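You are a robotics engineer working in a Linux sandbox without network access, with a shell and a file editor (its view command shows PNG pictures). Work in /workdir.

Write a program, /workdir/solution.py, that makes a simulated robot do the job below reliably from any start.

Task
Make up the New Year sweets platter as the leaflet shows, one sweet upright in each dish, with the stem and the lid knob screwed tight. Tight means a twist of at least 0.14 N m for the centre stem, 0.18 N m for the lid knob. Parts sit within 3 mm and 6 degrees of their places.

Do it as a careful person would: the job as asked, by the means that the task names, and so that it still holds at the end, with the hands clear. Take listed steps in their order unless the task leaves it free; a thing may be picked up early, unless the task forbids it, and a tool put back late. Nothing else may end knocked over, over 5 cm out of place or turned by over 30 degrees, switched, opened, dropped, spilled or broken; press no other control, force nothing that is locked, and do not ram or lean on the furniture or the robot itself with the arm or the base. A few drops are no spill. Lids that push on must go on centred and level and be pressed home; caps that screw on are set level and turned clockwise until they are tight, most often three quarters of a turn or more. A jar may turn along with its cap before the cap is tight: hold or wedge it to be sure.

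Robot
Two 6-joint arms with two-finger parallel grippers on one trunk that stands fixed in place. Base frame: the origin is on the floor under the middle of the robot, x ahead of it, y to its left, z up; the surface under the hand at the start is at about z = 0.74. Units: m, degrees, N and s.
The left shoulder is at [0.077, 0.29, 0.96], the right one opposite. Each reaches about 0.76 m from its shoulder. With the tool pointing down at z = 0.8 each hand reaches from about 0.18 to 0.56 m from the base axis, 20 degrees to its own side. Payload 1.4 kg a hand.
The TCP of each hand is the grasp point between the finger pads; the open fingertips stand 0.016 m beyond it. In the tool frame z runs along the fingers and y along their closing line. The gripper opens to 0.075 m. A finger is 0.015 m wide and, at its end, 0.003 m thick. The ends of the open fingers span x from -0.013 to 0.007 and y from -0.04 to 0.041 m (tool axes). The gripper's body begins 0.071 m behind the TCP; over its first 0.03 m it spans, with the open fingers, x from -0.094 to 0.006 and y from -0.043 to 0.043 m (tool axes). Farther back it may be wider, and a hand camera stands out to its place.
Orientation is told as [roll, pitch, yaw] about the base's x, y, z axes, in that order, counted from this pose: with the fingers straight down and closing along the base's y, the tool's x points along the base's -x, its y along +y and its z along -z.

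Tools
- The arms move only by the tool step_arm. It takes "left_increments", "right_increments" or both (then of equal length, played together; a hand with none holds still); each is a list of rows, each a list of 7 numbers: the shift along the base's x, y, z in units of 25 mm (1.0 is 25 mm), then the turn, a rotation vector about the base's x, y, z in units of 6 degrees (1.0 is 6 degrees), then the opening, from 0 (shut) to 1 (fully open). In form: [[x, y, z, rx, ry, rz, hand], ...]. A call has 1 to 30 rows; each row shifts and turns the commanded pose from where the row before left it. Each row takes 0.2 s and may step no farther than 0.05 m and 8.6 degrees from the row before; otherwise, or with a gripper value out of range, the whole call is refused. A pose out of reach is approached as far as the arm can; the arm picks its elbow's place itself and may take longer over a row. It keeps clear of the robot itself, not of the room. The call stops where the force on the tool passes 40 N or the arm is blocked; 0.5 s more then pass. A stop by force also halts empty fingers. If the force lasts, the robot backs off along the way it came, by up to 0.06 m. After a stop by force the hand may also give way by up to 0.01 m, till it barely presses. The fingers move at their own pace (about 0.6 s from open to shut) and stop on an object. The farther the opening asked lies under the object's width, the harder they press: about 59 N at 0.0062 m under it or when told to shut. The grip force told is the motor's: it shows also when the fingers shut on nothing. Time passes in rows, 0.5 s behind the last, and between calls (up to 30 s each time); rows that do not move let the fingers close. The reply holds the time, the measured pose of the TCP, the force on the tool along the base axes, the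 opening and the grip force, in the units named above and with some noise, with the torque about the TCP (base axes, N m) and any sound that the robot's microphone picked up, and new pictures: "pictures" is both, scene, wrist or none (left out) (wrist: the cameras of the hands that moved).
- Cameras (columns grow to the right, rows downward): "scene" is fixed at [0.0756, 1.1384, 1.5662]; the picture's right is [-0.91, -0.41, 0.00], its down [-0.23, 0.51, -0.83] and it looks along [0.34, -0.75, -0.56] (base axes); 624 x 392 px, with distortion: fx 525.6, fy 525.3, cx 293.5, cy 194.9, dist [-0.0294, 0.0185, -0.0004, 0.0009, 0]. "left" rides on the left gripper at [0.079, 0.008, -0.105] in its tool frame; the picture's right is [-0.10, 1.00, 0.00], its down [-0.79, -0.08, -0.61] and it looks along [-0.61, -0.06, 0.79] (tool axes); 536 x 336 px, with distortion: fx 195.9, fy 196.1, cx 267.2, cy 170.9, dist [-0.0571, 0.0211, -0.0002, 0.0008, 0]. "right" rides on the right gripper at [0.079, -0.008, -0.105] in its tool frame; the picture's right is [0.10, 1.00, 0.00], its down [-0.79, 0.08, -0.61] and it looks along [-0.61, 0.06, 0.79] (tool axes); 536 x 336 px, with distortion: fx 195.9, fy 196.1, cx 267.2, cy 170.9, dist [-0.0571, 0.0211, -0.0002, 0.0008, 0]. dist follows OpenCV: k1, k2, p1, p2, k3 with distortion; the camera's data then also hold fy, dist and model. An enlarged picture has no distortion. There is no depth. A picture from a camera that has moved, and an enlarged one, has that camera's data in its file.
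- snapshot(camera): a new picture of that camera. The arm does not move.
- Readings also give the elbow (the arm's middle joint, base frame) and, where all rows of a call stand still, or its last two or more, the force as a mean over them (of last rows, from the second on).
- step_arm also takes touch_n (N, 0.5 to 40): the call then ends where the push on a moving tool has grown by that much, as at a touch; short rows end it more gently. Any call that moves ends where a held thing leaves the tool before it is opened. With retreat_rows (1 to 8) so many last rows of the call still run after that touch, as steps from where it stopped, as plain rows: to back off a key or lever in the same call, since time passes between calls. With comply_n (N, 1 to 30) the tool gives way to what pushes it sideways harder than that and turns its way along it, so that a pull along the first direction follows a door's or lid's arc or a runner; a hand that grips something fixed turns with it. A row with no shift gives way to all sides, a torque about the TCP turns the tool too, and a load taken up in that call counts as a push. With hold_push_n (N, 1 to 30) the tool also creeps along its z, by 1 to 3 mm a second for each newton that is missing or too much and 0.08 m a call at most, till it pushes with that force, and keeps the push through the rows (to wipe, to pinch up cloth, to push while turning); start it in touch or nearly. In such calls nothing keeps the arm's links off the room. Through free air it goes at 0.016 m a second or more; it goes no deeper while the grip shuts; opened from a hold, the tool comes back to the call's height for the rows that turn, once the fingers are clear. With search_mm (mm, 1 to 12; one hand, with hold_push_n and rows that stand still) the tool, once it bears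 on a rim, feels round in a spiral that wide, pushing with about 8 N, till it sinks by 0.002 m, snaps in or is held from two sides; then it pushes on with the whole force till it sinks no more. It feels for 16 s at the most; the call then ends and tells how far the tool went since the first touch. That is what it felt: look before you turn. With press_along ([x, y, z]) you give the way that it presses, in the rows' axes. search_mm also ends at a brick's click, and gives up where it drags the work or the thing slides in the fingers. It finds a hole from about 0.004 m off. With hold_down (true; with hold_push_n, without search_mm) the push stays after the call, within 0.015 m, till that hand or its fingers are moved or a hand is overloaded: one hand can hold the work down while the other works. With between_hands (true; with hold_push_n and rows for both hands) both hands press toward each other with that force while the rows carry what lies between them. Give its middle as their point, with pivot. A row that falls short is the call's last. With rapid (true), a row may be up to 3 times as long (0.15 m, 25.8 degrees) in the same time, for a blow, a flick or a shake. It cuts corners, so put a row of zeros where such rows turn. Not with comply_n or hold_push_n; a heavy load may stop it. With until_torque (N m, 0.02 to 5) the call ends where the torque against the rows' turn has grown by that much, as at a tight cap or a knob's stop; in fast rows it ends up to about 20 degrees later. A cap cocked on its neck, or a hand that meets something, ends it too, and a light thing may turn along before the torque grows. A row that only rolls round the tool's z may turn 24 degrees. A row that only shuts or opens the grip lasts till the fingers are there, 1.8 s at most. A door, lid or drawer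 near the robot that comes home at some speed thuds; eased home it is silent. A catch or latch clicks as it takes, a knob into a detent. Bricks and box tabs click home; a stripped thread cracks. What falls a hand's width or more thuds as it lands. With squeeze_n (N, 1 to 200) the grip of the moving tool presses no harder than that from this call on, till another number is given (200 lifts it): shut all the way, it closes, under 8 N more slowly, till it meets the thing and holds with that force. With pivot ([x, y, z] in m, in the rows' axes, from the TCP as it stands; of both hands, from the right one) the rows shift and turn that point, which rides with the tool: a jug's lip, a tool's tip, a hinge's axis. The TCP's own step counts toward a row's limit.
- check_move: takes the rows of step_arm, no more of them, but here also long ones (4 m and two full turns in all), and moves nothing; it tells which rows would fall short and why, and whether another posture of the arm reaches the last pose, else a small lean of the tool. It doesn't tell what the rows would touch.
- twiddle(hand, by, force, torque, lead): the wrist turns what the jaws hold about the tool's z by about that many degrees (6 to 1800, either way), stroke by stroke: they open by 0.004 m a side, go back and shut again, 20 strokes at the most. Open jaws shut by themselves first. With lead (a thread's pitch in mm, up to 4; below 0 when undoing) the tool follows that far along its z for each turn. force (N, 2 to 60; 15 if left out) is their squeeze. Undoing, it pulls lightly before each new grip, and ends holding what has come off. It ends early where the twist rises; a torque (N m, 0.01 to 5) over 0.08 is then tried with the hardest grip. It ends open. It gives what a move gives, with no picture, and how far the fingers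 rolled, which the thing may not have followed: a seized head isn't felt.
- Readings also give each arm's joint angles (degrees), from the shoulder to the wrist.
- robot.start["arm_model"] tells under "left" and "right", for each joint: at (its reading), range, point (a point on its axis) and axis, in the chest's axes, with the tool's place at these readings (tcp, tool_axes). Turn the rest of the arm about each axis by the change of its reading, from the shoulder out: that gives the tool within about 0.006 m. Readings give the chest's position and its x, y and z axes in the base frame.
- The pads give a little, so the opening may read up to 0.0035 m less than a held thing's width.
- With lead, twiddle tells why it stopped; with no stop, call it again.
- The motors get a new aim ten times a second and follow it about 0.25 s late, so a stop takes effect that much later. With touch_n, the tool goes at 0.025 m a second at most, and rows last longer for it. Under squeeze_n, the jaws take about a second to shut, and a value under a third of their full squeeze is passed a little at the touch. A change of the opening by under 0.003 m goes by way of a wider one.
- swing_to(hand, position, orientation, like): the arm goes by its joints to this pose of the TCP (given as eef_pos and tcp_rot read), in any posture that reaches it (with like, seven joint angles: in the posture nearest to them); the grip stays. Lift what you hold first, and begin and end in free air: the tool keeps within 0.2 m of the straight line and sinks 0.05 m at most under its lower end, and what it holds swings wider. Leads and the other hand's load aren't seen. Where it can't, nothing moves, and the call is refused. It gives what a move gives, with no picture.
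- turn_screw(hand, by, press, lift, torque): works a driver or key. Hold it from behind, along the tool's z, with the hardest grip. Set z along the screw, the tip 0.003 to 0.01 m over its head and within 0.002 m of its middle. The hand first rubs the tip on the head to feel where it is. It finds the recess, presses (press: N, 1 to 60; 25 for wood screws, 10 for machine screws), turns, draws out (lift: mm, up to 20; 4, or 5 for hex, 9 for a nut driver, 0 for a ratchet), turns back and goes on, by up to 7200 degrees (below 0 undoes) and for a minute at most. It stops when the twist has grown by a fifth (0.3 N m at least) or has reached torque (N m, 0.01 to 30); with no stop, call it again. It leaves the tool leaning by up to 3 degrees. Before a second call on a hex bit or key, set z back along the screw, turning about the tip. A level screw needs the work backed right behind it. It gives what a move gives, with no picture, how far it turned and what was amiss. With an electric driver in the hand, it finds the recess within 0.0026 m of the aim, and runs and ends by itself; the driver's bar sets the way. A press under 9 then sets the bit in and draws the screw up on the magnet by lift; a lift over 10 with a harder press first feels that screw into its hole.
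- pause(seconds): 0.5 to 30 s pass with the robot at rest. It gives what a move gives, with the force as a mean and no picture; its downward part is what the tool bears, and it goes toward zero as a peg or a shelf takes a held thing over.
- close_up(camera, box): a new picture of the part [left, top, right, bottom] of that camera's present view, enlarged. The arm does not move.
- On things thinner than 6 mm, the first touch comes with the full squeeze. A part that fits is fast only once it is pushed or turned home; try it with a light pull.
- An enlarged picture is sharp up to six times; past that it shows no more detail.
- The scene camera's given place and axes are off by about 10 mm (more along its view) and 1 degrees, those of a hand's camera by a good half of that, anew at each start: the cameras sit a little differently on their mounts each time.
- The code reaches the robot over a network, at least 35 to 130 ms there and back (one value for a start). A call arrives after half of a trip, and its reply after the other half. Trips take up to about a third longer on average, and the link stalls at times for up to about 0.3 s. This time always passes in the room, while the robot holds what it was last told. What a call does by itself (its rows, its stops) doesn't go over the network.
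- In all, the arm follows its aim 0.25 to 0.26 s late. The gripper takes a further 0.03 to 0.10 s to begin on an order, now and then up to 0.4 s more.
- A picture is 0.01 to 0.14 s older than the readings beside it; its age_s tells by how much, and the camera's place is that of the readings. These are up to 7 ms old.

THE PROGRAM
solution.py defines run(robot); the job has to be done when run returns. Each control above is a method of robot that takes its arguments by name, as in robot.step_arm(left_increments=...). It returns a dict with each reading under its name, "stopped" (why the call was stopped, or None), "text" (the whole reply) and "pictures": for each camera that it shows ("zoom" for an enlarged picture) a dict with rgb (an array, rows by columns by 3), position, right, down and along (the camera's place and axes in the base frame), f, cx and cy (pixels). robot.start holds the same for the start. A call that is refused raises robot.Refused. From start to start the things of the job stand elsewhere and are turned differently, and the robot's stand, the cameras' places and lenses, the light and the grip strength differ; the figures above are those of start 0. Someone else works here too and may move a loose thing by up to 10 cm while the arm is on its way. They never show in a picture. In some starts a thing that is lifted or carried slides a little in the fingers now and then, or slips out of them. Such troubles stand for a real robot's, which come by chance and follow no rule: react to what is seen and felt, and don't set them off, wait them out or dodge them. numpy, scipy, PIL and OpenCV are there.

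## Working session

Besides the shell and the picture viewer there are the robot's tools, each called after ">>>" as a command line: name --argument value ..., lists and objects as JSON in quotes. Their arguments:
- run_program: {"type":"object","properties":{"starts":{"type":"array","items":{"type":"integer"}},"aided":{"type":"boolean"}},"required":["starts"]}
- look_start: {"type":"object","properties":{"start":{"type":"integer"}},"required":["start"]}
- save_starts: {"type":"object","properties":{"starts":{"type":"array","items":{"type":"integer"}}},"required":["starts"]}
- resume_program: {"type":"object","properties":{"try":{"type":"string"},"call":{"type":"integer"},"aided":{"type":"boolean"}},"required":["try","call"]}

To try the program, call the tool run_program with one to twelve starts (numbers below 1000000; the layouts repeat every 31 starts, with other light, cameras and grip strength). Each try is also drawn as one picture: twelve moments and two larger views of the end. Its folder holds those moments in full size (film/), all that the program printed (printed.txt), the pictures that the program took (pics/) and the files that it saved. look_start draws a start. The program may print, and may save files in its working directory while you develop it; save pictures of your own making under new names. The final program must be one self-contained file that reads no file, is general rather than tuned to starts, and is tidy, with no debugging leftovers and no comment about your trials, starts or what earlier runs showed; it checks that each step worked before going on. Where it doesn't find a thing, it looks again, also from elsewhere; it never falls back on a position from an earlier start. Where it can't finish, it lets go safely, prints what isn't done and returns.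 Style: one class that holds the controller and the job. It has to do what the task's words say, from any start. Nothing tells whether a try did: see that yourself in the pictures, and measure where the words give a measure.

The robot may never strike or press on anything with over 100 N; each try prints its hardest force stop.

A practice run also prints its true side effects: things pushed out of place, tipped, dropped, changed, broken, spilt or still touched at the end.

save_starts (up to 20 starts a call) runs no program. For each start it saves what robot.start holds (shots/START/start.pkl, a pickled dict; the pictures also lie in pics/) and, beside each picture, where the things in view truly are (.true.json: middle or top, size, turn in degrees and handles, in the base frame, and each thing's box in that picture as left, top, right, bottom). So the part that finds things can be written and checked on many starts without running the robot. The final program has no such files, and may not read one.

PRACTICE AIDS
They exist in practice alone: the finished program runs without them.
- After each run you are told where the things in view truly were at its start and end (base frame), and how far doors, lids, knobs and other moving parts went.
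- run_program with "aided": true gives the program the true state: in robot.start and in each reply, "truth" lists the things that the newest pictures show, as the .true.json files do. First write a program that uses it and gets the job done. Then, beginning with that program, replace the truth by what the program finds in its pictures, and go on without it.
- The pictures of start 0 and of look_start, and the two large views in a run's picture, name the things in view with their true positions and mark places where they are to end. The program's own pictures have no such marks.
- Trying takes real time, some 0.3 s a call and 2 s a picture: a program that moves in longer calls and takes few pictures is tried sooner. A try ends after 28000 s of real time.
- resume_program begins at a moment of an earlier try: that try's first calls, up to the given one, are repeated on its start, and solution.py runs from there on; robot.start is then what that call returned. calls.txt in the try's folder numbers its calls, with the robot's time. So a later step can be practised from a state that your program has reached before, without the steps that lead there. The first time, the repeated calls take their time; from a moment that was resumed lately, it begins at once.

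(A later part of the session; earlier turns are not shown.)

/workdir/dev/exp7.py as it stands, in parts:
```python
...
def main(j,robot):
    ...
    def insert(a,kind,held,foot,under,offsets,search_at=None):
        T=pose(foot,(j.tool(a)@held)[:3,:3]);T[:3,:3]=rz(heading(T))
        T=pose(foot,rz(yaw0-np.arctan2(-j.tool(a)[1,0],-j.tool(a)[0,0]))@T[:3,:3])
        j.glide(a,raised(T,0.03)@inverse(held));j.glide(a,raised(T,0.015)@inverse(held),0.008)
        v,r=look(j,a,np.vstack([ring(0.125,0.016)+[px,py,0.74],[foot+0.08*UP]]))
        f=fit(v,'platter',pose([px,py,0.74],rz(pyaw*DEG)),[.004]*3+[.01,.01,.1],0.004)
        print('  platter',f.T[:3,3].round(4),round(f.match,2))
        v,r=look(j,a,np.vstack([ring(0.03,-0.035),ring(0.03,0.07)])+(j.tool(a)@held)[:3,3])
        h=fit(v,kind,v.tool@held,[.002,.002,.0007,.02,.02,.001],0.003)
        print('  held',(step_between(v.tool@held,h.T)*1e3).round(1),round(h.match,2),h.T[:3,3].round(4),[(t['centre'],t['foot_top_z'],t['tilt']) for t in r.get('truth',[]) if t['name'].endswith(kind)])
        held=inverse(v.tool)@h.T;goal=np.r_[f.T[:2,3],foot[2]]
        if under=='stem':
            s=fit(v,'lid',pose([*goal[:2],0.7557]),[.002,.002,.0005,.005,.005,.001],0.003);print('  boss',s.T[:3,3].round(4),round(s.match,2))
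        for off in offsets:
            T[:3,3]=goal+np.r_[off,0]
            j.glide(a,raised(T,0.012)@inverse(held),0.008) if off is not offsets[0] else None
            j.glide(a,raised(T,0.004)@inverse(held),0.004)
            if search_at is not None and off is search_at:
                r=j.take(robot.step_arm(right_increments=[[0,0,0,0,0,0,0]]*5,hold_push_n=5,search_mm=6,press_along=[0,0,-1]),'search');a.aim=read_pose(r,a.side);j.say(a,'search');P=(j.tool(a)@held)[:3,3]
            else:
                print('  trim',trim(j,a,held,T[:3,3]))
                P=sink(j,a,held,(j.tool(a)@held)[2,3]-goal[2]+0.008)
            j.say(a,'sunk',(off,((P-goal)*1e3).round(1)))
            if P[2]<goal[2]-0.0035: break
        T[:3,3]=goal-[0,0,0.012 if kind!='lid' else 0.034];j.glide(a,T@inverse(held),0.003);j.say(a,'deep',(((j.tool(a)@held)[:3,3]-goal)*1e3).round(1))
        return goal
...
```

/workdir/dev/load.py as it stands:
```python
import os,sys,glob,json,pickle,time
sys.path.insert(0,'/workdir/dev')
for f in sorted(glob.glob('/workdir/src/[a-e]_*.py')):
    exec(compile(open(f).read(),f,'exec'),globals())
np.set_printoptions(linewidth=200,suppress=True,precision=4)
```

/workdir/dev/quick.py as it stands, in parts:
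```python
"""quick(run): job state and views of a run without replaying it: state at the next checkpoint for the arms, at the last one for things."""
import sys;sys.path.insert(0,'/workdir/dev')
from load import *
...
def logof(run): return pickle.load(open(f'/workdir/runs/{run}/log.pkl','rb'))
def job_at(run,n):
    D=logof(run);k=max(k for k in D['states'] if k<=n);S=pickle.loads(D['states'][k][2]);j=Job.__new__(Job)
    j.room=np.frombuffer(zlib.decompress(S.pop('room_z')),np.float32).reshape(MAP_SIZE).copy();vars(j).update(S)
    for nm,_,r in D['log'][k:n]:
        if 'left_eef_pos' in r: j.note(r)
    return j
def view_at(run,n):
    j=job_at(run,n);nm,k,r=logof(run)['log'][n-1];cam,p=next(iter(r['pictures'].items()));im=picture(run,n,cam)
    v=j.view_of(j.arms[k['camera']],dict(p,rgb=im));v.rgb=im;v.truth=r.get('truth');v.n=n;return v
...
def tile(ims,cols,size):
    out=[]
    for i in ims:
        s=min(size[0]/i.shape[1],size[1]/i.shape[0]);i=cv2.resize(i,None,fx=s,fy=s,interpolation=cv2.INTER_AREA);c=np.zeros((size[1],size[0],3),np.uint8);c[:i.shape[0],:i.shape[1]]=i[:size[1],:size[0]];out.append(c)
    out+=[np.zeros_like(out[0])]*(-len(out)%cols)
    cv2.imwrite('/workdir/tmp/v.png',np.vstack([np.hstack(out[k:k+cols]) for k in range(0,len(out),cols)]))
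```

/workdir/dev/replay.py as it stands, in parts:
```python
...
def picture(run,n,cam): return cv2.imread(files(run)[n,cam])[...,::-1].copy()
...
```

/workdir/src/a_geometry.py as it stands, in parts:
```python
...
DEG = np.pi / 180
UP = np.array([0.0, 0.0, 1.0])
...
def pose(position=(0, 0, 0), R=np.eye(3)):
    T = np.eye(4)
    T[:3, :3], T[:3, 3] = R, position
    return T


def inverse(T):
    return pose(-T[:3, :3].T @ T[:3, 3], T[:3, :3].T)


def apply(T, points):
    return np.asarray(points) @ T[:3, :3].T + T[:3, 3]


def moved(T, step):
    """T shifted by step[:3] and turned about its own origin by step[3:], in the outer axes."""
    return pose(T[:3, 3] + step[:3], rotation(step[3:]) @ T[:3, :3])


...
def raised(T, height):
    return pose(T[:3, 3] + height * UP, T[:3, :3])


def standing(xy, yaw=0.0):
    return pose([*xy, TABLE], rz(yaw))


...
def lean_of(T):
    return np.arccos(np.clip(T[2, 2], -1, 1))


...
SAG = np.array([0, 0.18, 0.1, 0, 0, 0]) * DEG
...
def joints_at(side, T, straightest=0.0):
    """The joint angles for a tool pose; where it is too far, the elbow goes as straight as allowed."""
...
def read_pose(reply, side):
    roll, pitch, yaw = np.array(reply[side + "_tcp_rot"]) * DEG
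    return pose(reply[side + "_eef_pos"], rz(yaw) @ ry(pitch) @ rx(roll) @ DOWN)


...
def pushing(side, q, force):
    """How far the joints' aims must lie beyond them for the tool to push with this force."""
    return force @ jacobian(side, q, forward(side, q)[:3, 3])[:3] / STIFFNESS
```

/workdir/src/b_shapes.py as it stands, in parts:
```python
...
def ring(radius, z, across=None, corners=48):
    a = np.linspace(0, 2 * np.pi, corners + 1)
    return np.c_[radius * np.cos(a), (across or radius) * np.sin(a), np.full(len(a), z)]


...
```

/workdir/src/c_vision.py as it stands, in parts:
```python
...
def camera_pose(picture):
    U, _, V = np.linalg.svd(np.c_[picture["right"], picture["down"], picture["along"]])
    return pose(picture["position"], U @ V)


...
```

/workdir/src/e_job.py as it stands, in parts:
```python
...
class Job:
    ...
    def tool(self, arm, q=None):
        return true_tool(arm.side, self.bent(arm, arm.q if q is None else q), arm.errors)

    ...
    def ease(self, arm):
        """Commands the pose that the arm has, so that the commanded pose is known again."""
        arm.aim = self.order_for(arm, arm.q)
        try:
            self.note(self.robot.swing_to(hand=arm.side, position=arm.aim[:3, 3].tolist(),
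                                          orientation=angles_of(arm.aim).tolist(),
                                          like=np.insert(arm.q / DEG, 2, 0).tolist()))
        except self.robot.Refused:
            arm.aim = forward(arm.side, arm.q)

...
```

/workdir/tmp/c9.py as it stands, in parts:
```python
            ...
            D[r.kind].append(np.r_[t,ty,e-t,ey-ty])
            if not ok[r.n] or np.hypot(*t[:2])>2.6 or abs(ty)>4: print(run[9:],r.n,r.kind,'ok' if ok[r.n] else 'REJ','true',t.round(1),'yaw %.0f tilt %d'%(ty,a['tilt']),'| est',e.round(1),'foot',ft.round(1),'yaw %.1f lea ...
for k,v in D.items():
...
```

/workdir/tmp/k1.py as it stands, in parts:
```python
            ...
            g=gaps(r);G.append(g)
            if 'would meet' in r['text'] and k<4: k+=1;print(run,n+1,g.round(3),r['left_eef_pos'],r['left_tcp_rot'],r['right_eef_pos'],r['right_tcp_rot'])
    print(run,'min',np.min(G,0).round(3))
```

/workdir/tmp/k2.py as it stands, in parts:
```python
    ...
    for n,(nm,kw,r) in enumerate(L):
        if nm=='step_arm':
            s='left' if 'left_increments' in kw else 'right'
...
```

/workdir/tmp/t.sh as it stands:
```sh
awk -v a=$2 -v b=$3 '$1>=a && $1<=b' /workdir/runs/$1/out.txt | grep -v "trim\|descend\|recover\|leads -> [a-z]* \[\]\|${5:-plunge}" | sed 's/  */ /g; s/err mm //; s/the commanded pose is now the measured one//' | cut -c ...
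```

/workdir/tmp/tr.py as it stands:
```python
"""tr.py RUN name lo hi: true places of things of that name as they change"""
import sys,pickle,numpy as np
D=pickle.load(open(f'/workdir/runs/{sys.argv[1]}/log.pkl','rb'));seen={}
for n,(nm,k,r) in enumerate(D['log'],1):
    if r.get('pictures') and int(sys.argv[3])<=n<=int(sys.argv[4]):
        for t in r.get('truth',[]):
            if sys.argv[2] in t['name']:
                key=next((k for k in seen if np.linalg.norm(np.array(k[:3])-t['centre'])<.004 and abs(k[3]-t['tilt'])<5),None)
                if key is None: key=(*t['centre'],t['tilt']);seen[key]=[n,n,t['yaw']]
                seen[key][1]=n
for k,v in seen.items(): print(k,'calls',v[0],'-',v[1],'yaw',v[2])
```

```bash
cd /workdir && (time python3 tmp/a2.py jelly ingot) > tmp/a2.out 2>&1 &
cd /workdir; sh tmp/t.sh 023_start3 575 625 200 | head -24; echo; sh tmp/t.sh 023_start3 790 830 200 | head -20; echo; sh tmp/t.sh 023_start9 735 770 200 | head -16; echo;  sh tmp/t.sh 023_start12 185 215 200 | head -12
```

```text
 578 1109.7 look_after -> ingot [240.6 -38.5 0.0 y-92] [-7.4 3.5] z 0.0 yaw -0.7 tilt est 0.0 true 0
 583 1121.4 pick -> F [1.2, -1.4, 0.3] M [0.01, 0.03, 0.0] w 0.0303
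 588 1132.8 PRINT DROP ingot from [240.8 -40.6 26.3 y-92] -> [([0.338, 0.0, 0.764], 76)] platter [419.3 19.8 0.0 y0]
 589 1133.9 PRINT Trying again: dropped.
 595 1141.2 leads -> ingot [[330.0, 1.0, 759.0], [398.0, -73.0, 758.0], [332.0, 4.0, 762.0], [333.0, -1.0, 758.0], [507.0, 6.0, 759.0], [404.0, -78.0, 755.0], [439.0, -2.0, 755.0], [445.0, -7.0, 754.0
 607 1159.3 attitude ingot views 3 match 0.91 [345.0 1.5 20.4 y-108] [-7.7 4.9] z 18.4 yaw -3.4 tilt est 76.0 true 76
 607 1159.3 examine -> ingot lost=False [345.0 1.5 20.4 y-108] [-7.7 4.9] z 18.4 yaw -3.4 tilt est 76.0 true 76
 607 1159.3 set_upright ingot lean 76
 607 1159.3 PRINT GIVING UP no grasp sets the fallen chocolate ingot upright
 610 1168.8 == advance ingot
 610 1168.8 carry right ingot#12 [291.4 -353.2 0.0 y20] to [351.1 18.6 10.0 y90] seat strain 1.67 tilt 10 lean 0>0 at [-4. 0.]
 614 1177.8 look_after -> ingot [291.3 -354.1 0.0 y20] [-2.7 3.9] z 0.0 yaw -1.2 tilt est 0.0 true 0
 618 1187.1 pick -> F [-1.0, 0.1, -0.4] M [0.0, -0.03, 0.02] w 0.0304
 623 1200.5 PRINT DROP ingot from [293.0 -353.9 25.2 y20] -> [([0.39, -0.174, 0.754], 76)] platter [418.6 18.8 0.0 y0]
 624 1201.6 PRINT Trying again: dropped.

 795 1523.6 PRINT Trying again: the fingers don't get down to their place.
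 798 1530.0 == advance ingot
 798 1530.0 carry left ingot#13 [355.5 20.0 9.3 y-84] to [451.2 75.5 10.0 y-30] seat strain 1.74 tilt 20 lean 3>0 at [-6. 0.]
 802 1542.8 look_after -> ingot [356.7 20.2 8.7 y-85] [-8.1 2.6] z -1.3 yaw -2.4 tilt est 1.5 true 0
 807 1553.9 pick -> F [1.4, -1.2, 0.3] M [0.08, 0.01, -0.01] w 0.0301
 812 1564.7 PRINT DROP ingot from [358.4 17.8 35.1 y-85] -> [([0.397, 0.026, 0.785], 0)] platter [418.4 19.8 0.0 y1]
 813 1565.7 PRINT Trying again: dropped.
 819 1572.6 leads -> ingot [[503.0, 5.0, 758.0], [510.0, 0.0, 755.0], [505.0, 5.0, 759.0]]

 735 1345.5 check_hold change [ 0.1 0. -0. -0. -0. -0.4] [6.7 2. ] z 2.0 yaw -0.0 tilt est 1.3 true 1
 740 1355.1 look_after -> ingot [348.6 -5.4 9.5 y88] [5.5 2. ] z -0.5 yaw 2.2 tilt est 1.6 true 0
 740 1355.1 check_seat -> ingot [-1. -1.8 0. ]
 740 1355.1 == advance ingot
 740 1355.1 carry right ingot#11 [370.3 -174.0 0.0 y-14] to [447.4 -67.9 10.0 y27] seat strain 0.21 tilt 20 lean 0>0 at [-6. 0.]
 743 1361.1 look_after -> ingot [371.0 -173.9 0.0 y-11] [7. 2.1] z 0.0 yaw 1.1 tilt est 0.0 true 0
 748 1373.2 pick -> F [-0.6, 0.1, 0.1] M [-0.03, -0.03, 0.0] w 0.0313
 753 1385.7 PRINT DROP ingot from [371.3 -172.7 25.2 y-11] -> [([0.42, -0.114, 0.785], 0)] platter [417.9 -7.6 0.0 y-3]
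 754 1386.6 PRINT Trying again: dropped.
 760 1395.2 leads -> ingot [[504.0, 4.0, 758.0], [446.0, 83.0, 759.0], [399.0, 81.0, 755.0], [431.0, 10.0, 756.0], [430.0, 14.0, 757.0], [459.0, -102.0, 754.0], [461.0, -101.0, 750.0], [389.0, -44.0, 

 186 390.2 pick -> F [-0.4, -0.7, -0.4] M [-0.09, -0.01, 0.19] w 0.0085
 191 400.1 drag -> [418.3 17.8 0.0 y-1][-5.7 -8.2] z 0.0 yaw -0.8 tilt est 0.0 true 0
 191 400.1 == draw_platter
 191 400.1 == advance stem
 191 400.1 carry right stem#1 [440.0 -223.6 0.0 y15] to [418.3 17.8 11.5 y104] seat strain 0.06 tilt 10 lean 0>0 at [-4. 0.]
 194 407.3 look_after -> stem [441.1 -221.7 0.0 y15] [-8.9 -8.7] z 0.0 yaw 0.0 tilt est 0.0 true 0
 198 415.5 pick -> F [-1.0, -1.0, 0.8] M [-0.05, 0.0, 0.0] w 0.0223
 203 424.3 PRINT DROP stem from [441.5 -222.2 24.9 y15] -> [([0.505, -0.242, 0.752], 90)] platter [418.4 17.9 0.0 y-1]
 204 425.3 PRINT Trying again: dropped.
 210 434.7 leads -> stem [[484.0, -253.0, 750.0], [483.0, -253.0, 751.0]]
```

```bash
cd /workdir; grep -n "PRINT\|!!" runs/023_start8/out.txt | cut -c1-170 | sed 's/  */ /g' | awk 'NR>8' | head -50; echo; grep -n "PRINT\|!!" runs/023_start19/out.txt | cut -c1-170 | sed 's/  */ /g' | tail -22
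```

```text
124: 296 569.1 PRINT Trying again: dropped.
137: 327 621.9 PRINT DROP lid from [599.9 -335.5 18.7 y0] -> [([0.577, -0.346, 0.766], 0)] platter [437.2 62.4 0.0 y3]
138: 328 622.7 PRINT Trying again: dropped.
145: 346 646.0 PRINT GIVING UP no grasp sets the fallen centre stem upright
329: 604 1108.4 PRINT DROP jelly from [393.9 -459.5 25.6 y-30] -> [([0.45, 0.203, 0.758], 77), ([0.402, -0.468, 0.756], 0)] platter [438.0 62.9 0.0 y3]
330: 605 1109.2 PRINT Trying again: dropped.
353: 650 1180.0 PRINT Trying again: the jelly cup doesn't sit in its place.
379: 687 1253.3 PRINT DROP ingot from [359.6 -367.7 24.6 y60] -> [([0.44, -0.197, 0.755], 0)] platter [438.8 62.6 0.0 y3]
380: 688 1254.2 PRINT Trying again: dropped.
393: 718 1313.2 PRINT DROP ingot from [498.1 -108.5 26.5 y-3] -> [([0.42, 0.011, 0.765], 0)] platter [437.8 63.3 0.0 y3]
394: 719 1314.0 PRINT Trying again: dropped.
415: 762 1414.4 PRINT Trying again: the fingers don't get down to their place.
422: 770 1429.3 PRINT Trying again: the fingers don't get down to their place.
430: 778 1443.9 PRINT Trying again: the fingers don't get down to their place.
437: 785 1457.5 PRINT Trying again: the fingers don't get down to their place.
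445: 794 1473.7 PRINT Trying again: the fingers don't get down to their place.
452: 802 1489.0 PRINT Trying again: the fingers don't get down to their place.
460: 811 1506.0 PRINT Trying again: the fingers don't get down to their place.
468: 820 1522.6 PRINT Trying again: the fingers don't get down to their place.
476: 829 1539.2 PRINT Trying again: the fingers don't get down to their place.
477: 829 1539.2 PRINT GIVING UP too many tries failed
484: 837 1554.7 PRINT Trying again: the fingers don't get down to their place.
492: 845 1569.8 PRINT Trying again: the fingers don't get down to their place.
500: 854 1586.6 PRINT Trying again: the fingers don't get down to their place.
507: 862 1602.0 PRINT Trying again: the fingers don't get down to their place.
515: 871 1618.6 PRINT Trying again: the fingers don't get down to their place.
522: 879 1633.9 PRINT Trying again: the fingers don't get down to their place.
530: 888 1650.9 PRINT Trying again: the fingers don't get down to their place.
538: 897 1668.2 PRINT Trying again: the fingers don't get down to their place.
546: 906 1685.4 PRINT Trying again: the fingers don't get down to their place.
569: 940 1741.0 PRINT Trying again: the chocolate ingot doesn't sit in its place.
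575: 946 1753.9 PRINT Trying again: the chocolate ingot has been moved.
576: 946 1753.9 PRINT GIVING UP too many tries failed
583: 954 1771.5 PRINT Trying again: the fingers don't get down to their place.
589: 960 1780.9 PRINT Trying again: the chocolate ingot has been moved.
596: 969 1807.3 PRINT Trying again: the fingers don't get down to their place.
602: 975 1818.8 PRINT Trying again: the chocolate ingot has been moved.
607: 978 1825.1 PRINT GIVING UP no grasp takes the chocolate ingot to its place
632:1012 1879.9 PRINT Trying again: the lid doesn't sit in its place.
637:1019 1894.8 PRINT Trying again: the lid is not where it was.
662:1089 2005.1 PRINT GIVING UP a lid is not to be found
672:1104 2030.5 PRINT DROP knob from [449.2 -125.4 25.8 y30] -> [([0.458, 0.007, 0.82], 10)] platter [438.4 63.2 0.0 y3]
673:1105 2031.3 PRINT Trying again: dropped.
692:1160 2125.0 PRINT Trying again: the fingers missed the lid knob.
700:1170 2147.5 PRINT Trying again: the fingers missed the lid knob.
708:1180 2171.6 PRINT Trying again: the fingers missed the lid knob.
716:1190 2190.6 PRINT Trying again: the fingers missed the lid knob.
724:1200 2209.9 PRINT Trying again: the fingers missed the lid knob.
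733:1211 2231.7 PRINT Trying again: the fingers missed the lid knob.
741:1221 2255.1 PRINT Trying again: the fingers missed the lid knob.

31: 68 139.4 PRINT DROP jelly from [371.9 -4.6 27.1 y45] -> [([0.378, -0.034, 0.756], 0)] platter [540.7 8.3 0.0 y-2]
32: 69 140.3 PRINT Trying again: dropped.
92: 156 302.1 PRINT Trying again: the cream dish is not where it was.
243: 404 761.4 PRINT DROP green from [508.0 -261.4 25.6 y-80] -> [([0.507, -0.254, 0.752], 0)] platter [450.2 25.8 0.0 y-3]
244: 405 762.3 PRINT Trying again: dropped.
303: 499 927.0 PRINT DROP jelly from [473.9 -358.4 25.4 y-15] -> [([0.518, -0.11, 0.758], 77)] platter [449.4 25.2 0.0 y-4]
304: 500 927.9 PRINT Trying again: dropped.
360: 590 1105.3 PRINT DROP ingot from [361.7 -360.8 25.5 y-60] -> [([0.388, -0.328, 0.755], 0)] platter [450.0 23.1 0.0 y-4]
361: 591 1106.2 PRINT Trying again: dropped.
450: 731 1360.3 PRINT Trying again: the lid has been moved.
461: 746 1386.3 PRINT DROP lid from [563.4 -228.7 22.9 y15] -> [([0.573, -0.224, 0.766], 0)] platter [450.1 24.9 0.0 y-4]
462: 747 1387.2 PRINT Trying again: dropped.
475: 777 1436.2 PRINT Trying again: the platter is not where it was.
484: 815 1518.4 PRINT Trying again: the lid is not where it was.
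509: 886 1641.8 PRINT GIVING UP a lid is not to be found
716:1167 2002.9 PRINT Trying again: the lid knob doesn't go in.
905:1446 2383.6 PRINT Trying again: the lid knob doesn't go in.
919:1467 2422.8 PRINT DROP knob from [384.9 -502.8 25.3 y-30] -> [([0.437, -0.439, 0.753], 0)] platter [483.0 -99.7 0.0 y-6]
920:1468 2423.7 PRINT Trying again: dropped.
1148:1782 2831.8 PRINT Trying again: the lid knob doesn't go in.
1340:2047 3198.6 PRINT Trying again: the lid knob doesn't go in.
1346:2055 3214.5 PRINT CAPPED
```

```bash
cd /workdir; sh tmp/t.sh 023_start8 719 772 210 zzz | head -34; echo;  sh tmp/t.sh 023_start19 765 820 210 zzz | head -30; cat tmp/a2.out
```

```text
 719 1314.0 PRINT Trying again: dropped.
 722 1320.2 plunge -> miss [-2.3 1.3 -2.8] at z 121.1 F [2.0, 1.9, -2.2] M [0.04, -0.05, 0.0] w 0.0120
 726 1331.7 leads -> ingot [[424.0, 8.0, 758.0], [426.0, 5.0, 755.0], [427.0, 2.0, 753.0], [423.0, 119.0, 756.0], [444.0, 217.0, 750.0], [421.0, 119.0, 753.0]]
 738 1347.6 attitude ingot views 3 match 0.98 [412.8 15.9 10.7 y57] [-6.8 4.7] z 0.7 yaw 1.2 tilt est 1.8 true 0
 738 1347.6 examine -> ingot lost=False [413.2 15.7 10.7 y57] [-6.8 4.7] z 0.7 yaw 1.2 tilt est 0.0 true 0
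 738 1347.6 == advance ingot
 738 1347.6 carry right ingot#12 [413.2 15.7 10.7 y-123] to [360.0 -95.0 0.0 y-60] spot strain 1.03 tilt 10 lean 0>0 at [-0. -4.]
 742 1364.8 look_after -> ingot [412.3 16.8 10.7 y-125] [-7.5 5.6] z 0.7 yaw -0.9 tilt est 1.1 true 0
 744 1370.9 plunge -> miss [ 0.2 -0.1 0.3] at z 27.8 F [-1.9, -1.4, 1.3] M [-0.04, 0.04, 0.01] w 0.0690
 746 1377.4 pick -> F [-2.1, -2.1, -0.3] M [0.0, -0.06, -0.01] w 0.0472
 747 1380.0 plunge -> miss [-0.5 0.5 -2.4] at z 62.9 F [1.9, 1.2, -3.2] M [0.06, -0.06, 0.02] w 0.0472
 750 1384.2 check_hold change [ 1.3 3.4 7. 4.4 1.1 -5.3] [-4.6 5. ] z 6.3 yaw -3.8 tilt est 4.6 true 10
 752 1389.4 plunge -> miss [-0.8 -0.6 7. ] at z 5.0 F [-3.7, -3.0, 6.3] M [0.12, 0.08, -0.01] w 0.0471
 755 1395.4 plunge -> miss [2.2 1. 0.3] at z 78.0 F [2.2, 1.8, -1.6] M [0.03, -0.03, -0.03] w 0.0535
 755 1395.4 == advance ingot
 755 1395.4 carry left ingot#12 [360.0 -95.0 0.0 y-60] to [467.1 122.8 10.0 y-27] seat strain 0.06 tilt 10 lean 0>0 at [-4. 0.]
 759 1406.9 look_after -> ingot [360.4 -101.7 0.0 y-58] [-4.6 1.3] z -4.0 yaw -0.4 tilt est 0.0 true 0
 762 1414.4 plunge -> miss [ 1.3 0.3 11.4] at z 27.2 F [-5.0, 7.1, 5.1] M [0.09, -0.08, 0.0] w 0.0569
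 762 1414.4 PRINT Trying again: the fingers don't get down to their place.
 765 1420.4 plunge -> miss [ 1.9 -1. 3.5] at z 97.2 F [4.0, -5.9, 0.0] M [-0.04, 0.01, 0.0] w 0.0687
 765 1420.4 == advance ingot
 765 1420.4 carry left ingot#12 [360.4 -101.7 0.0 y-58] to [467.1 122.8 10.0 y-27] seat strain 0.15 tilt 20 lean 0>0 at [-6. 0.]
 768 1423.6 look_after -> ingot [361.4 -102.0 0.0 y-58] [-3.6 1. ] z -4.0 yaw -0.1 tilt est 0.0 true 0
 770 1429.3 plunge -> miss [ 0.3 0.7 10.9] at z 27.4 F [-4.6, 7.2, 6.1] M [0.14, -0.07, 0.06] w 0.0557
 770 1429.3 PRINT Trying again: the fingers don't get down to their place.

 765 1409.2 attitude lid views 3 match 0.87 [572.3 -230.8 -0.7 y-0] [-0.4 -6.8] z -0.7 yaw 0.0 tilt est 0.8 true 0
 765 1409.2 examine -> lid lost=False [572.9 -230.8 0.0 y-0] [-0.1 -6.8] z 0.0 yaw 0.0 tilt est 0.0 true 0
 765 1409.2 == advance lid
 765 1409.2 carry right lid#14 [572.9 -230.8 0.0 y120] to [449.9 23.0 15.7 y-79] seat strain 2.08 tilt -10 lean 0>0 at [-2. 0.]
 768 1413.9 look_after -> lid [570.3 -231.6 0.0 y120] [-2.7 -7.6] z 0.0 yaw 0.0 tilt est 0.0 true 0
 770 1419.6 plunge -> miss [-0.1 -0.4 -1.5] at z 44.1 F [-4.2, -1.7, 0.1] M [-0.01, 0.01, 0.02] w 0.0525
 772 1422.7 pick -> F [-0.8, 0.1, 0.0] M [0.01, -0.16, 0.03] w 0.0278
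 773 1425.3 plunge -> miss [-0.5 -0. -2.4] at z 78.6 F [5.7, 1.9, -4.1] M [-0.01, -0.02, -0.06] w 0.0277
 777 1436.2 PRINT Trying again: the platter is not where it was.
 781 1446.9 check_hold change [-2.6 3.5 0.6 5.7 3.6 -0. ] [ -0.1 -10.9] z 38.7 yaw 0.0 tilt est 13.6 true 14
 793 1476.5 plunge -> miss [-16.6 34.6 27.3] at z 63.3 F [-8.0, -0.7, 10.7] M [0.03, 0.53, -0.04] w 0.0274
 796 1482.6 plunge -> miss [-1.1 0.1 0.3] at z 133.2 F [2.8, 0.7, -1.7] M [0.0, -0.01, -0.05] w 0.0447
 811 1509.3 == advance lid
 811 1509.3 carry right lid#14 [572.9 -230.8 0.0 y120] to [482.1 -103.2 15.7 y129] seat strain 1.69 tilt 0 lean 0>0 at [-3. 0.]
 815 1518.4 PRINT Trying again: the lid is not where it was.
 818 1525.6 plunge -> miss [0.2 0.1 2.7] at z 142.7 F [5.8, 0.7, -0.1] M [-0.01, 0.05, 0.02] w 0.0642
```

```bash
cd /workdir; python3 tmp/tr.py 023_start19 platter 765 815 | cut -c1-200 | head -20; cat > tmp/q1.py <<'E'
import sys;sys.path.insert(0,'/workdir/dev')
from quick import *
run=sys.argv[1];L=logof(run)['log'];ims=[]
for n in range(int(sys.argv[2]),int(sys.argv[3])+1):
    nm,k,r=L[n-1]
    if r.get('pictures'):
        im=picture(run,n,next(iter(r['pictures'])))[...,::-1].copy();cv2.putText(im,str(n),(5,25),0,.8,(255,255,255),2);ims.append(im)
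tile(ims[:9],3,(536,336))
E
python3 tmp/q1.py 023_start19 766 800; cat tmp/a2.out
```

```text
(0.448, 0.028, 0.752, 0) calls 765 - 768 yaw -93.0
(0.573, -0.224, 0.766, 0) calls 765 - 768 yaw -124.0
(0.442, 0.067, 0.752, 0) calls 777 - 777 yaw -90.0
(0.448, 0.026, 0.82, 3) calls 777 - 777 yaw 35.0
(0.482, -0.097, 0.752, 0) calls 781 - 815 yaw -95.0
(0.554, -0.179, 0.794, 14) calls 781 - 781 yaw -128.0
(0.548, -0.185, 0.793, 14) calls 799 - 815 yaw -126.0
```

View /workdir/tmp/v.png

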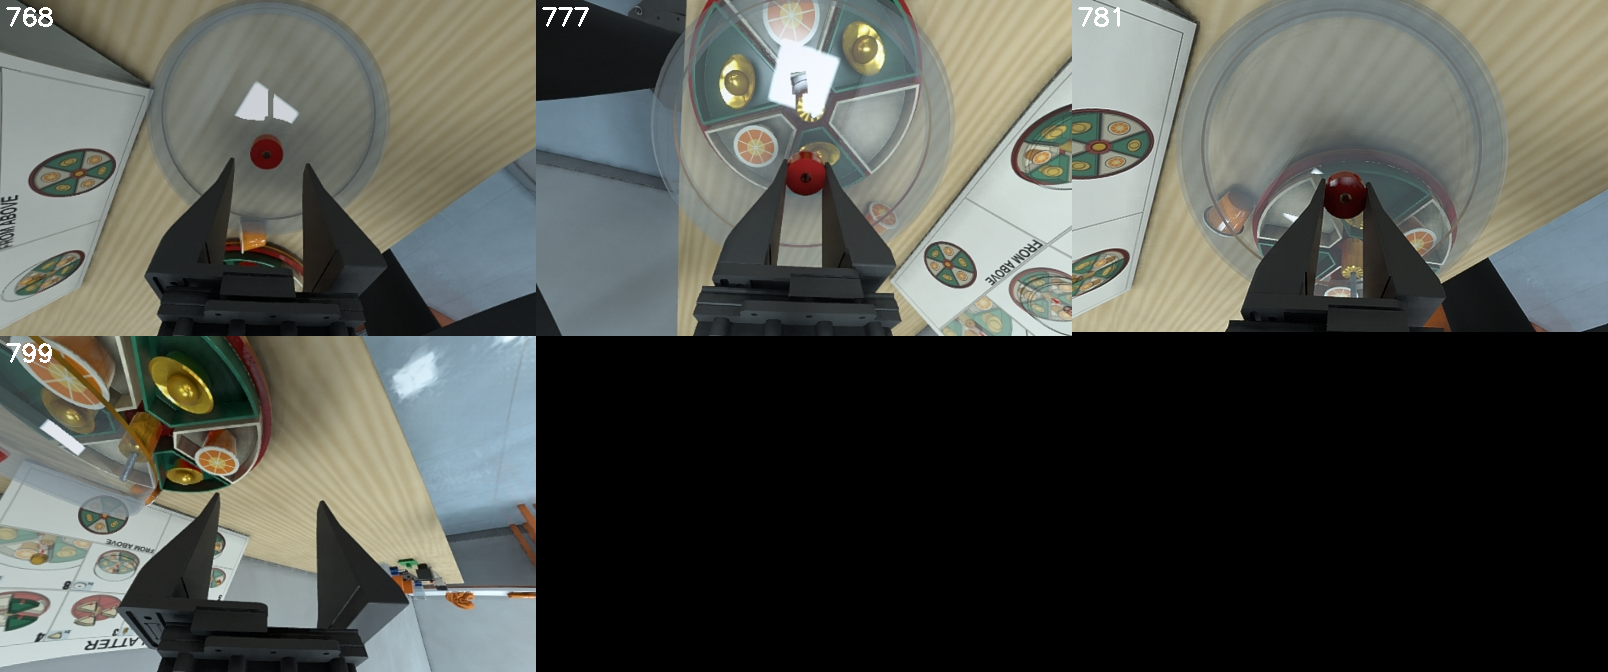

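```bash
cd /workdir; cat > tmp/q2.py <<'E'
import sys;sys.path.insert(0,'/workdir/dev')
from quick import *
run='023_start19';L=logof(run)['log'];j=job_at(run,773);arm=j.arms['right']
lid=j.things[14];stem=[t for t in j.things if t.kind=='stem'][0];print([(t.kind,t.lost,t.done,(t.T[:3,3]*1e3).round()) for t in j.things][:3])
held=inverse(j.tool(arm))@raised(standing([.5703,-.2316]),.0226)
for n in range(774,781):
    nm,k,r=L[n-1];print(n,nm,r.get('right_eef_pos'),r.get('right_tcp_rot'),r.get('right_ft_force'),r.get('stopped'))
    if nm=='swing_to': A=pose(k['position'],read_pose(dict(right_eef_pos=k['position'],right_tcp_rot=k['orientation']),'right')[:3,:3])
    if nm=='step_arm':
        for row in k['right_increments']:
            A=moved(A,np.array(row[:6])*np.repeat([.025,6*DEG],3));q=joints_at('right',A);T=j.tool(arm,q+SAG-pushing('right',q,1.5*UP))@held
            P=apply(T,ring(.118,0,corners=200));d=np.linalg.norm(P[:,:2]-j.platter.T[:2,3],axis=1);i=d.argmin()
            print('    lid',(T[:3,3]*1e3).round(),'lean %.1f'%(lean_of(T)/DEG),'rim-stem %.0f z %.0f'%(d[i]*1e3,P[i,2]*1e3),'elbow %.0f'%(q[2]/DEG))
E
python3 tmp/q2.py; cat tmp/a2.out
```

```text
[('platter', False, False, array([450.,  23., 740.])), ('stem', False, True, array([450.,  23., 752.])), ('cream', False, True, array([419.,  83., 746.]))]
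774 swing_to [0.5718, -0.2246, 0.8183] [-2.0, 9.6, 120.1] [-0.4, -0.1, -3.0] None
775 step_arm [0.4939, -0.0246, 0.8916] [5.4, 4.0, -48.2] [-5.1, -7.5, -5.1] None
    lid [ 576. -229.  780.] lean 1.9 rim-stem 164 z 780 elbow 60
    lid [ 567. -228.  755.] lean 1.4 rim-stem 159 z 755 elbow 56
    lid [ 566. -223.  756.] lean 1.4 rim-stem 154 z 755 elbow 52
    lid [ 565. -218.  761.] lean 1.5 rim-stem 149 z 760 elbow 47
    lid [ 564. -213.  767.] lean 1.6 rim-stem 144 z 766 elbow 41
    lid [ 562. -206.  770.] lean 1.6 rim-stem 137 z 771 elbow 36
    lid [ 560. -203.  774.] lean 1.6 rim-stem 133 z 776 elbow 30
    lid [ 557. -200.  778.] lean 1.7 rim-stem 130 z 780 elbow 25
    lid [ 541. -195.  773.] lean 2.5 rim-stem 118 z 775 elbow 26
    lid [ 528. -189.  773.] lean 2.7 rim-stem 108 z 774 elbow 26
    lid [ 530. -178.  805.] lean 2.3 rim-stem 98 z 807 elbow 26
    lid [ 516. -173.  774.] lean 0.9 rim-stem 89 z 776 elbow 26
    lid [ 509. -165.  772.] lean 1.3 rim-stem 79 z 774 elbow 26
    lid [ 503. -156.  770.] lean 1.9 rim-stem 69 z 772 elbow 26
    lid [ 496. -148.  768.] lean 2.5 rim-stem 59 z 771 elbow 26
    lid [ 491. -140.  766.] lean 2.9 rim-stem 50 z 770 elbow 26
    lid [ 486. -131.  766.] lean 3.3 rim-stem 40 z 770 elbow 26
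    lid [ 492. -122.  792.] lean 6.6 rim-stem 33 z 797 elbow 27
    lid [ 498. -114.  818.] lean 9.9 rim-stem 28 z 823 elbow 26
    lid [ 494. -105.  818.] lean 10.1 rim-stem 17 z 824 elbow 26
    lid [491. -95. 819.] lean 10.1 rim-stem 7 z 825 elbow 26
    lid [488. -86. 821.] lean 10.0 rim-stem 3 z 827 elbow 26
    lid [485. -76. 823.] lean 9.9 rim-stem 13 z 829 elbow 26
    lid [483. -66. 826.] lean 9.6 rim-stem 23 z 832 elbow 26
    lid [482. -55. 829.] lean 9.2 rim-stem 33 z 835 elbow 26
    lid [480. -45. 833.] lean 8.6 rim-stem 43 z 838 elbow 26
    lid [479. -35. 837.] lean 8.0 rim-stem 53 z 841 elbow 26
    lid [478. -24. 842.] lean 7.3 rim-stem 63 z 845 elbow 26
    lid [478. -14. 846.] lean 6.4 rim-stem 72 z 848 elbow 26
    lid [477.  -3. 852.] lean 5.7 rim-stem 80 z 852 elbow 26
776 step_arm [0.445, 0.0328, 0.8547] [2.3, 12.2, -77.4] [0.8, -0.1, -1.0] None
    lid [474.   1. 851.] lean 4.8 rim-stem 85 z 850 elbow 29
    lid [471.   5. 852.] lean 4.2 rim-stem 90 z 852 elbow 32
    lid [472.   4. 851.] lean 4.0 rim-stem 89 z 848 elbow 37
    lid [470.   6. 849.] lean 3.9 rim-stem 92 z 846 elbow 41
    lid [467.   8. 849.] lean 4.0 rim-stem 95 z 845 elbow 46
    lid [464.  12. 848.] lean 4.0 rim-stem 100 z 844 elbow 50
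    lid [460.  16. 848.] lean 4.1 rim-stem 105 z 843 elbow 55
    lid [457.  20. 848.] lean 4.2 rim-stem 110 z 841 elbow 58
    lid [454.  23. 848.] lean 4.3 rim-stem 114 z 839 elbow 62
    lid [448.  20. 801.] lean 1.5 rim-stem 115 z 802 elbow 66
    lid [447.  19. 781.] lean 1.5 rim-stem 113 z 782 elbow 69
    lid [447.  19. 781.] lean 1.5 rim-stem 113 z 782 elbow 69
    lid [447.  19. 781.] lean 1.5 rim-stem 113 z 782 elbow 69
777 snapshot None None None None
778 swing_to [0.4453, 0.0326, 0.8552] [2.4, 12.2, -77.4] [0.5, 0.9, -1.6] None
779 step_arm [0.5425, -0.1581, 0.8418] [-0.7, 2.6, 89.7] [4.1, 6.6, -2.3] None
    lid [456.  23. 834.] lean 4.2 rim-stem 111 z 827 elbow 64
    lid [455.  22. 856.] lean 4.2 rim-stem 113 z 850 elbow 60
    lid [454.  15. 830.] lean 1.1 rim-stem 109 z 831 elbow 56
    lid [457.  11. 830.] lean 1.1 rim-stem 104 z 831 elbow 53
    lid [460.   7. 830.] lean 1.1 rim-stem 99 z 831 elbow 48
    lid [464.   3. 831.] lean 1.3 rim-stem 94 z 832 elbow 43
    lid [466.   1. 831.] lean 1.3 rim-stem 91 z 832 elbow 38
    lid [468.  -1. 831.] lean 1.4 rim-stem 87 z 833 elbow 34
    lid [470.  -4. 830.] lean 1.4 rim-stem 84 z 832 elbow 29
    lid [478. -17. 825.] lean 2.6 rim-stem 69 z 824 elbow 25
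    lid [477. -28. 816.] lean 3.1 rim-stem 60 z 817 elbow 26
    lid [478. -39. 812.] lean 3.9 rim-stem 50 z 813 elbow 26
    lid [478. -50. 808.] lean 4.6 rim-stem 40 z 810 elbow 26
    lid [479. -60. 804.] lean 5.2 rim-stem 30 z 806 elbow 26
    lid [480. -70. 801.] lean 5.7 rim-stem 20 z 803 elbow 26
    lid [481. -81. 798.] lean 6.1 rim-stem 10 z 801 elbow 26
    lid [483. -91. 796.] lean 6.4 rim-stem 2 z 798 elbow 26
    lid [ 485. -101.  794.] lean 6.6 rim-stem 11 z 796 elbow 26
    lid [ 488. -110.  792.] lean 6.6 rim-stem 21 z 795 elbow 26
    lid [ 492. -120.  792.] lean 6.6 rim-stem 31 z 794 elbow 26
    lid [ 488. -132.  771.] lean 3.8 rim-stem 42 z 773 elbow 26
    lid [ 491. -142.  767.] lean 2.9 rim-stem 52 z 767 elbow 26
    lid [ 505. -147.  795.] lean 6.0 rim-stem 61 z 796 elbow 26
    lid [ 511. -155.  797.] lean 5.5 rim-stem 71 z 797 elbow 26
    lid [ 517. -164.  799.] lean 5.0 rim-stem 80 z 799 elbow 26
    lid [ 523. -172.  802.] lean 4.3 rim-stem 90 z 800 elbow 26
    lid [ 530. -180.  805.] lean 3.5 rim-stem 100 z 803 elbow 26
    lid [ 537. -188.  808.] lean 2.7 rim-stem 110 z 806 elbow 26
    lid [ 539. -197.  773.] lean 1.4 rim-stem 119 z 771 elbow 26
    lid [ 561. -199.  804.] lean 2.5 rim-stem 130 z 802 elbow 26
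780 step_arm [0.5581, -0.1887, 0.8236] [-3.2, 2.2, 119.7] [3.7, 8.3, 6.9] None
    lid [ 574. -205.  807.] lean 2.6 rim-stem 142 z 805 elbow 26
    lid [ 574. -209.  799.] lean 1.9 rim-stem 145 z 797 elbow 32
    lid [ 575. -212.  794.] lean 1.9 rim-stem 149 z 792 elbow 38
    lid [ 575. -216.  789.] lean 2.0 rim-stem 152 z 787 elbow 43
    lid [ 575. -217.  787.] lean 1.9 rim-stem 153 z 787 elbow 48
    lid [ 576. -222.  786.] lean 2.0 rim-stem 157 z 786 elbow 53
    lid [ 576. -227.  784.] lean 1.9 rim-stem 162 z 785 elbow 57
    lid [ 576. -229.  784.] lean 2.0 rim-stem 164 z 784 elbow 61
    lid [ 567. -233.  757.] lean 1.0 rim-stem 163 z 758 elbow 61
    lid [ 567. -233.  757.] lean 1.0 rim-stem 163 z 758 elbow 61
    lid [ 567. -233.  757.] lean 1.0 rim-stem 163 z 758 elbow 61
```

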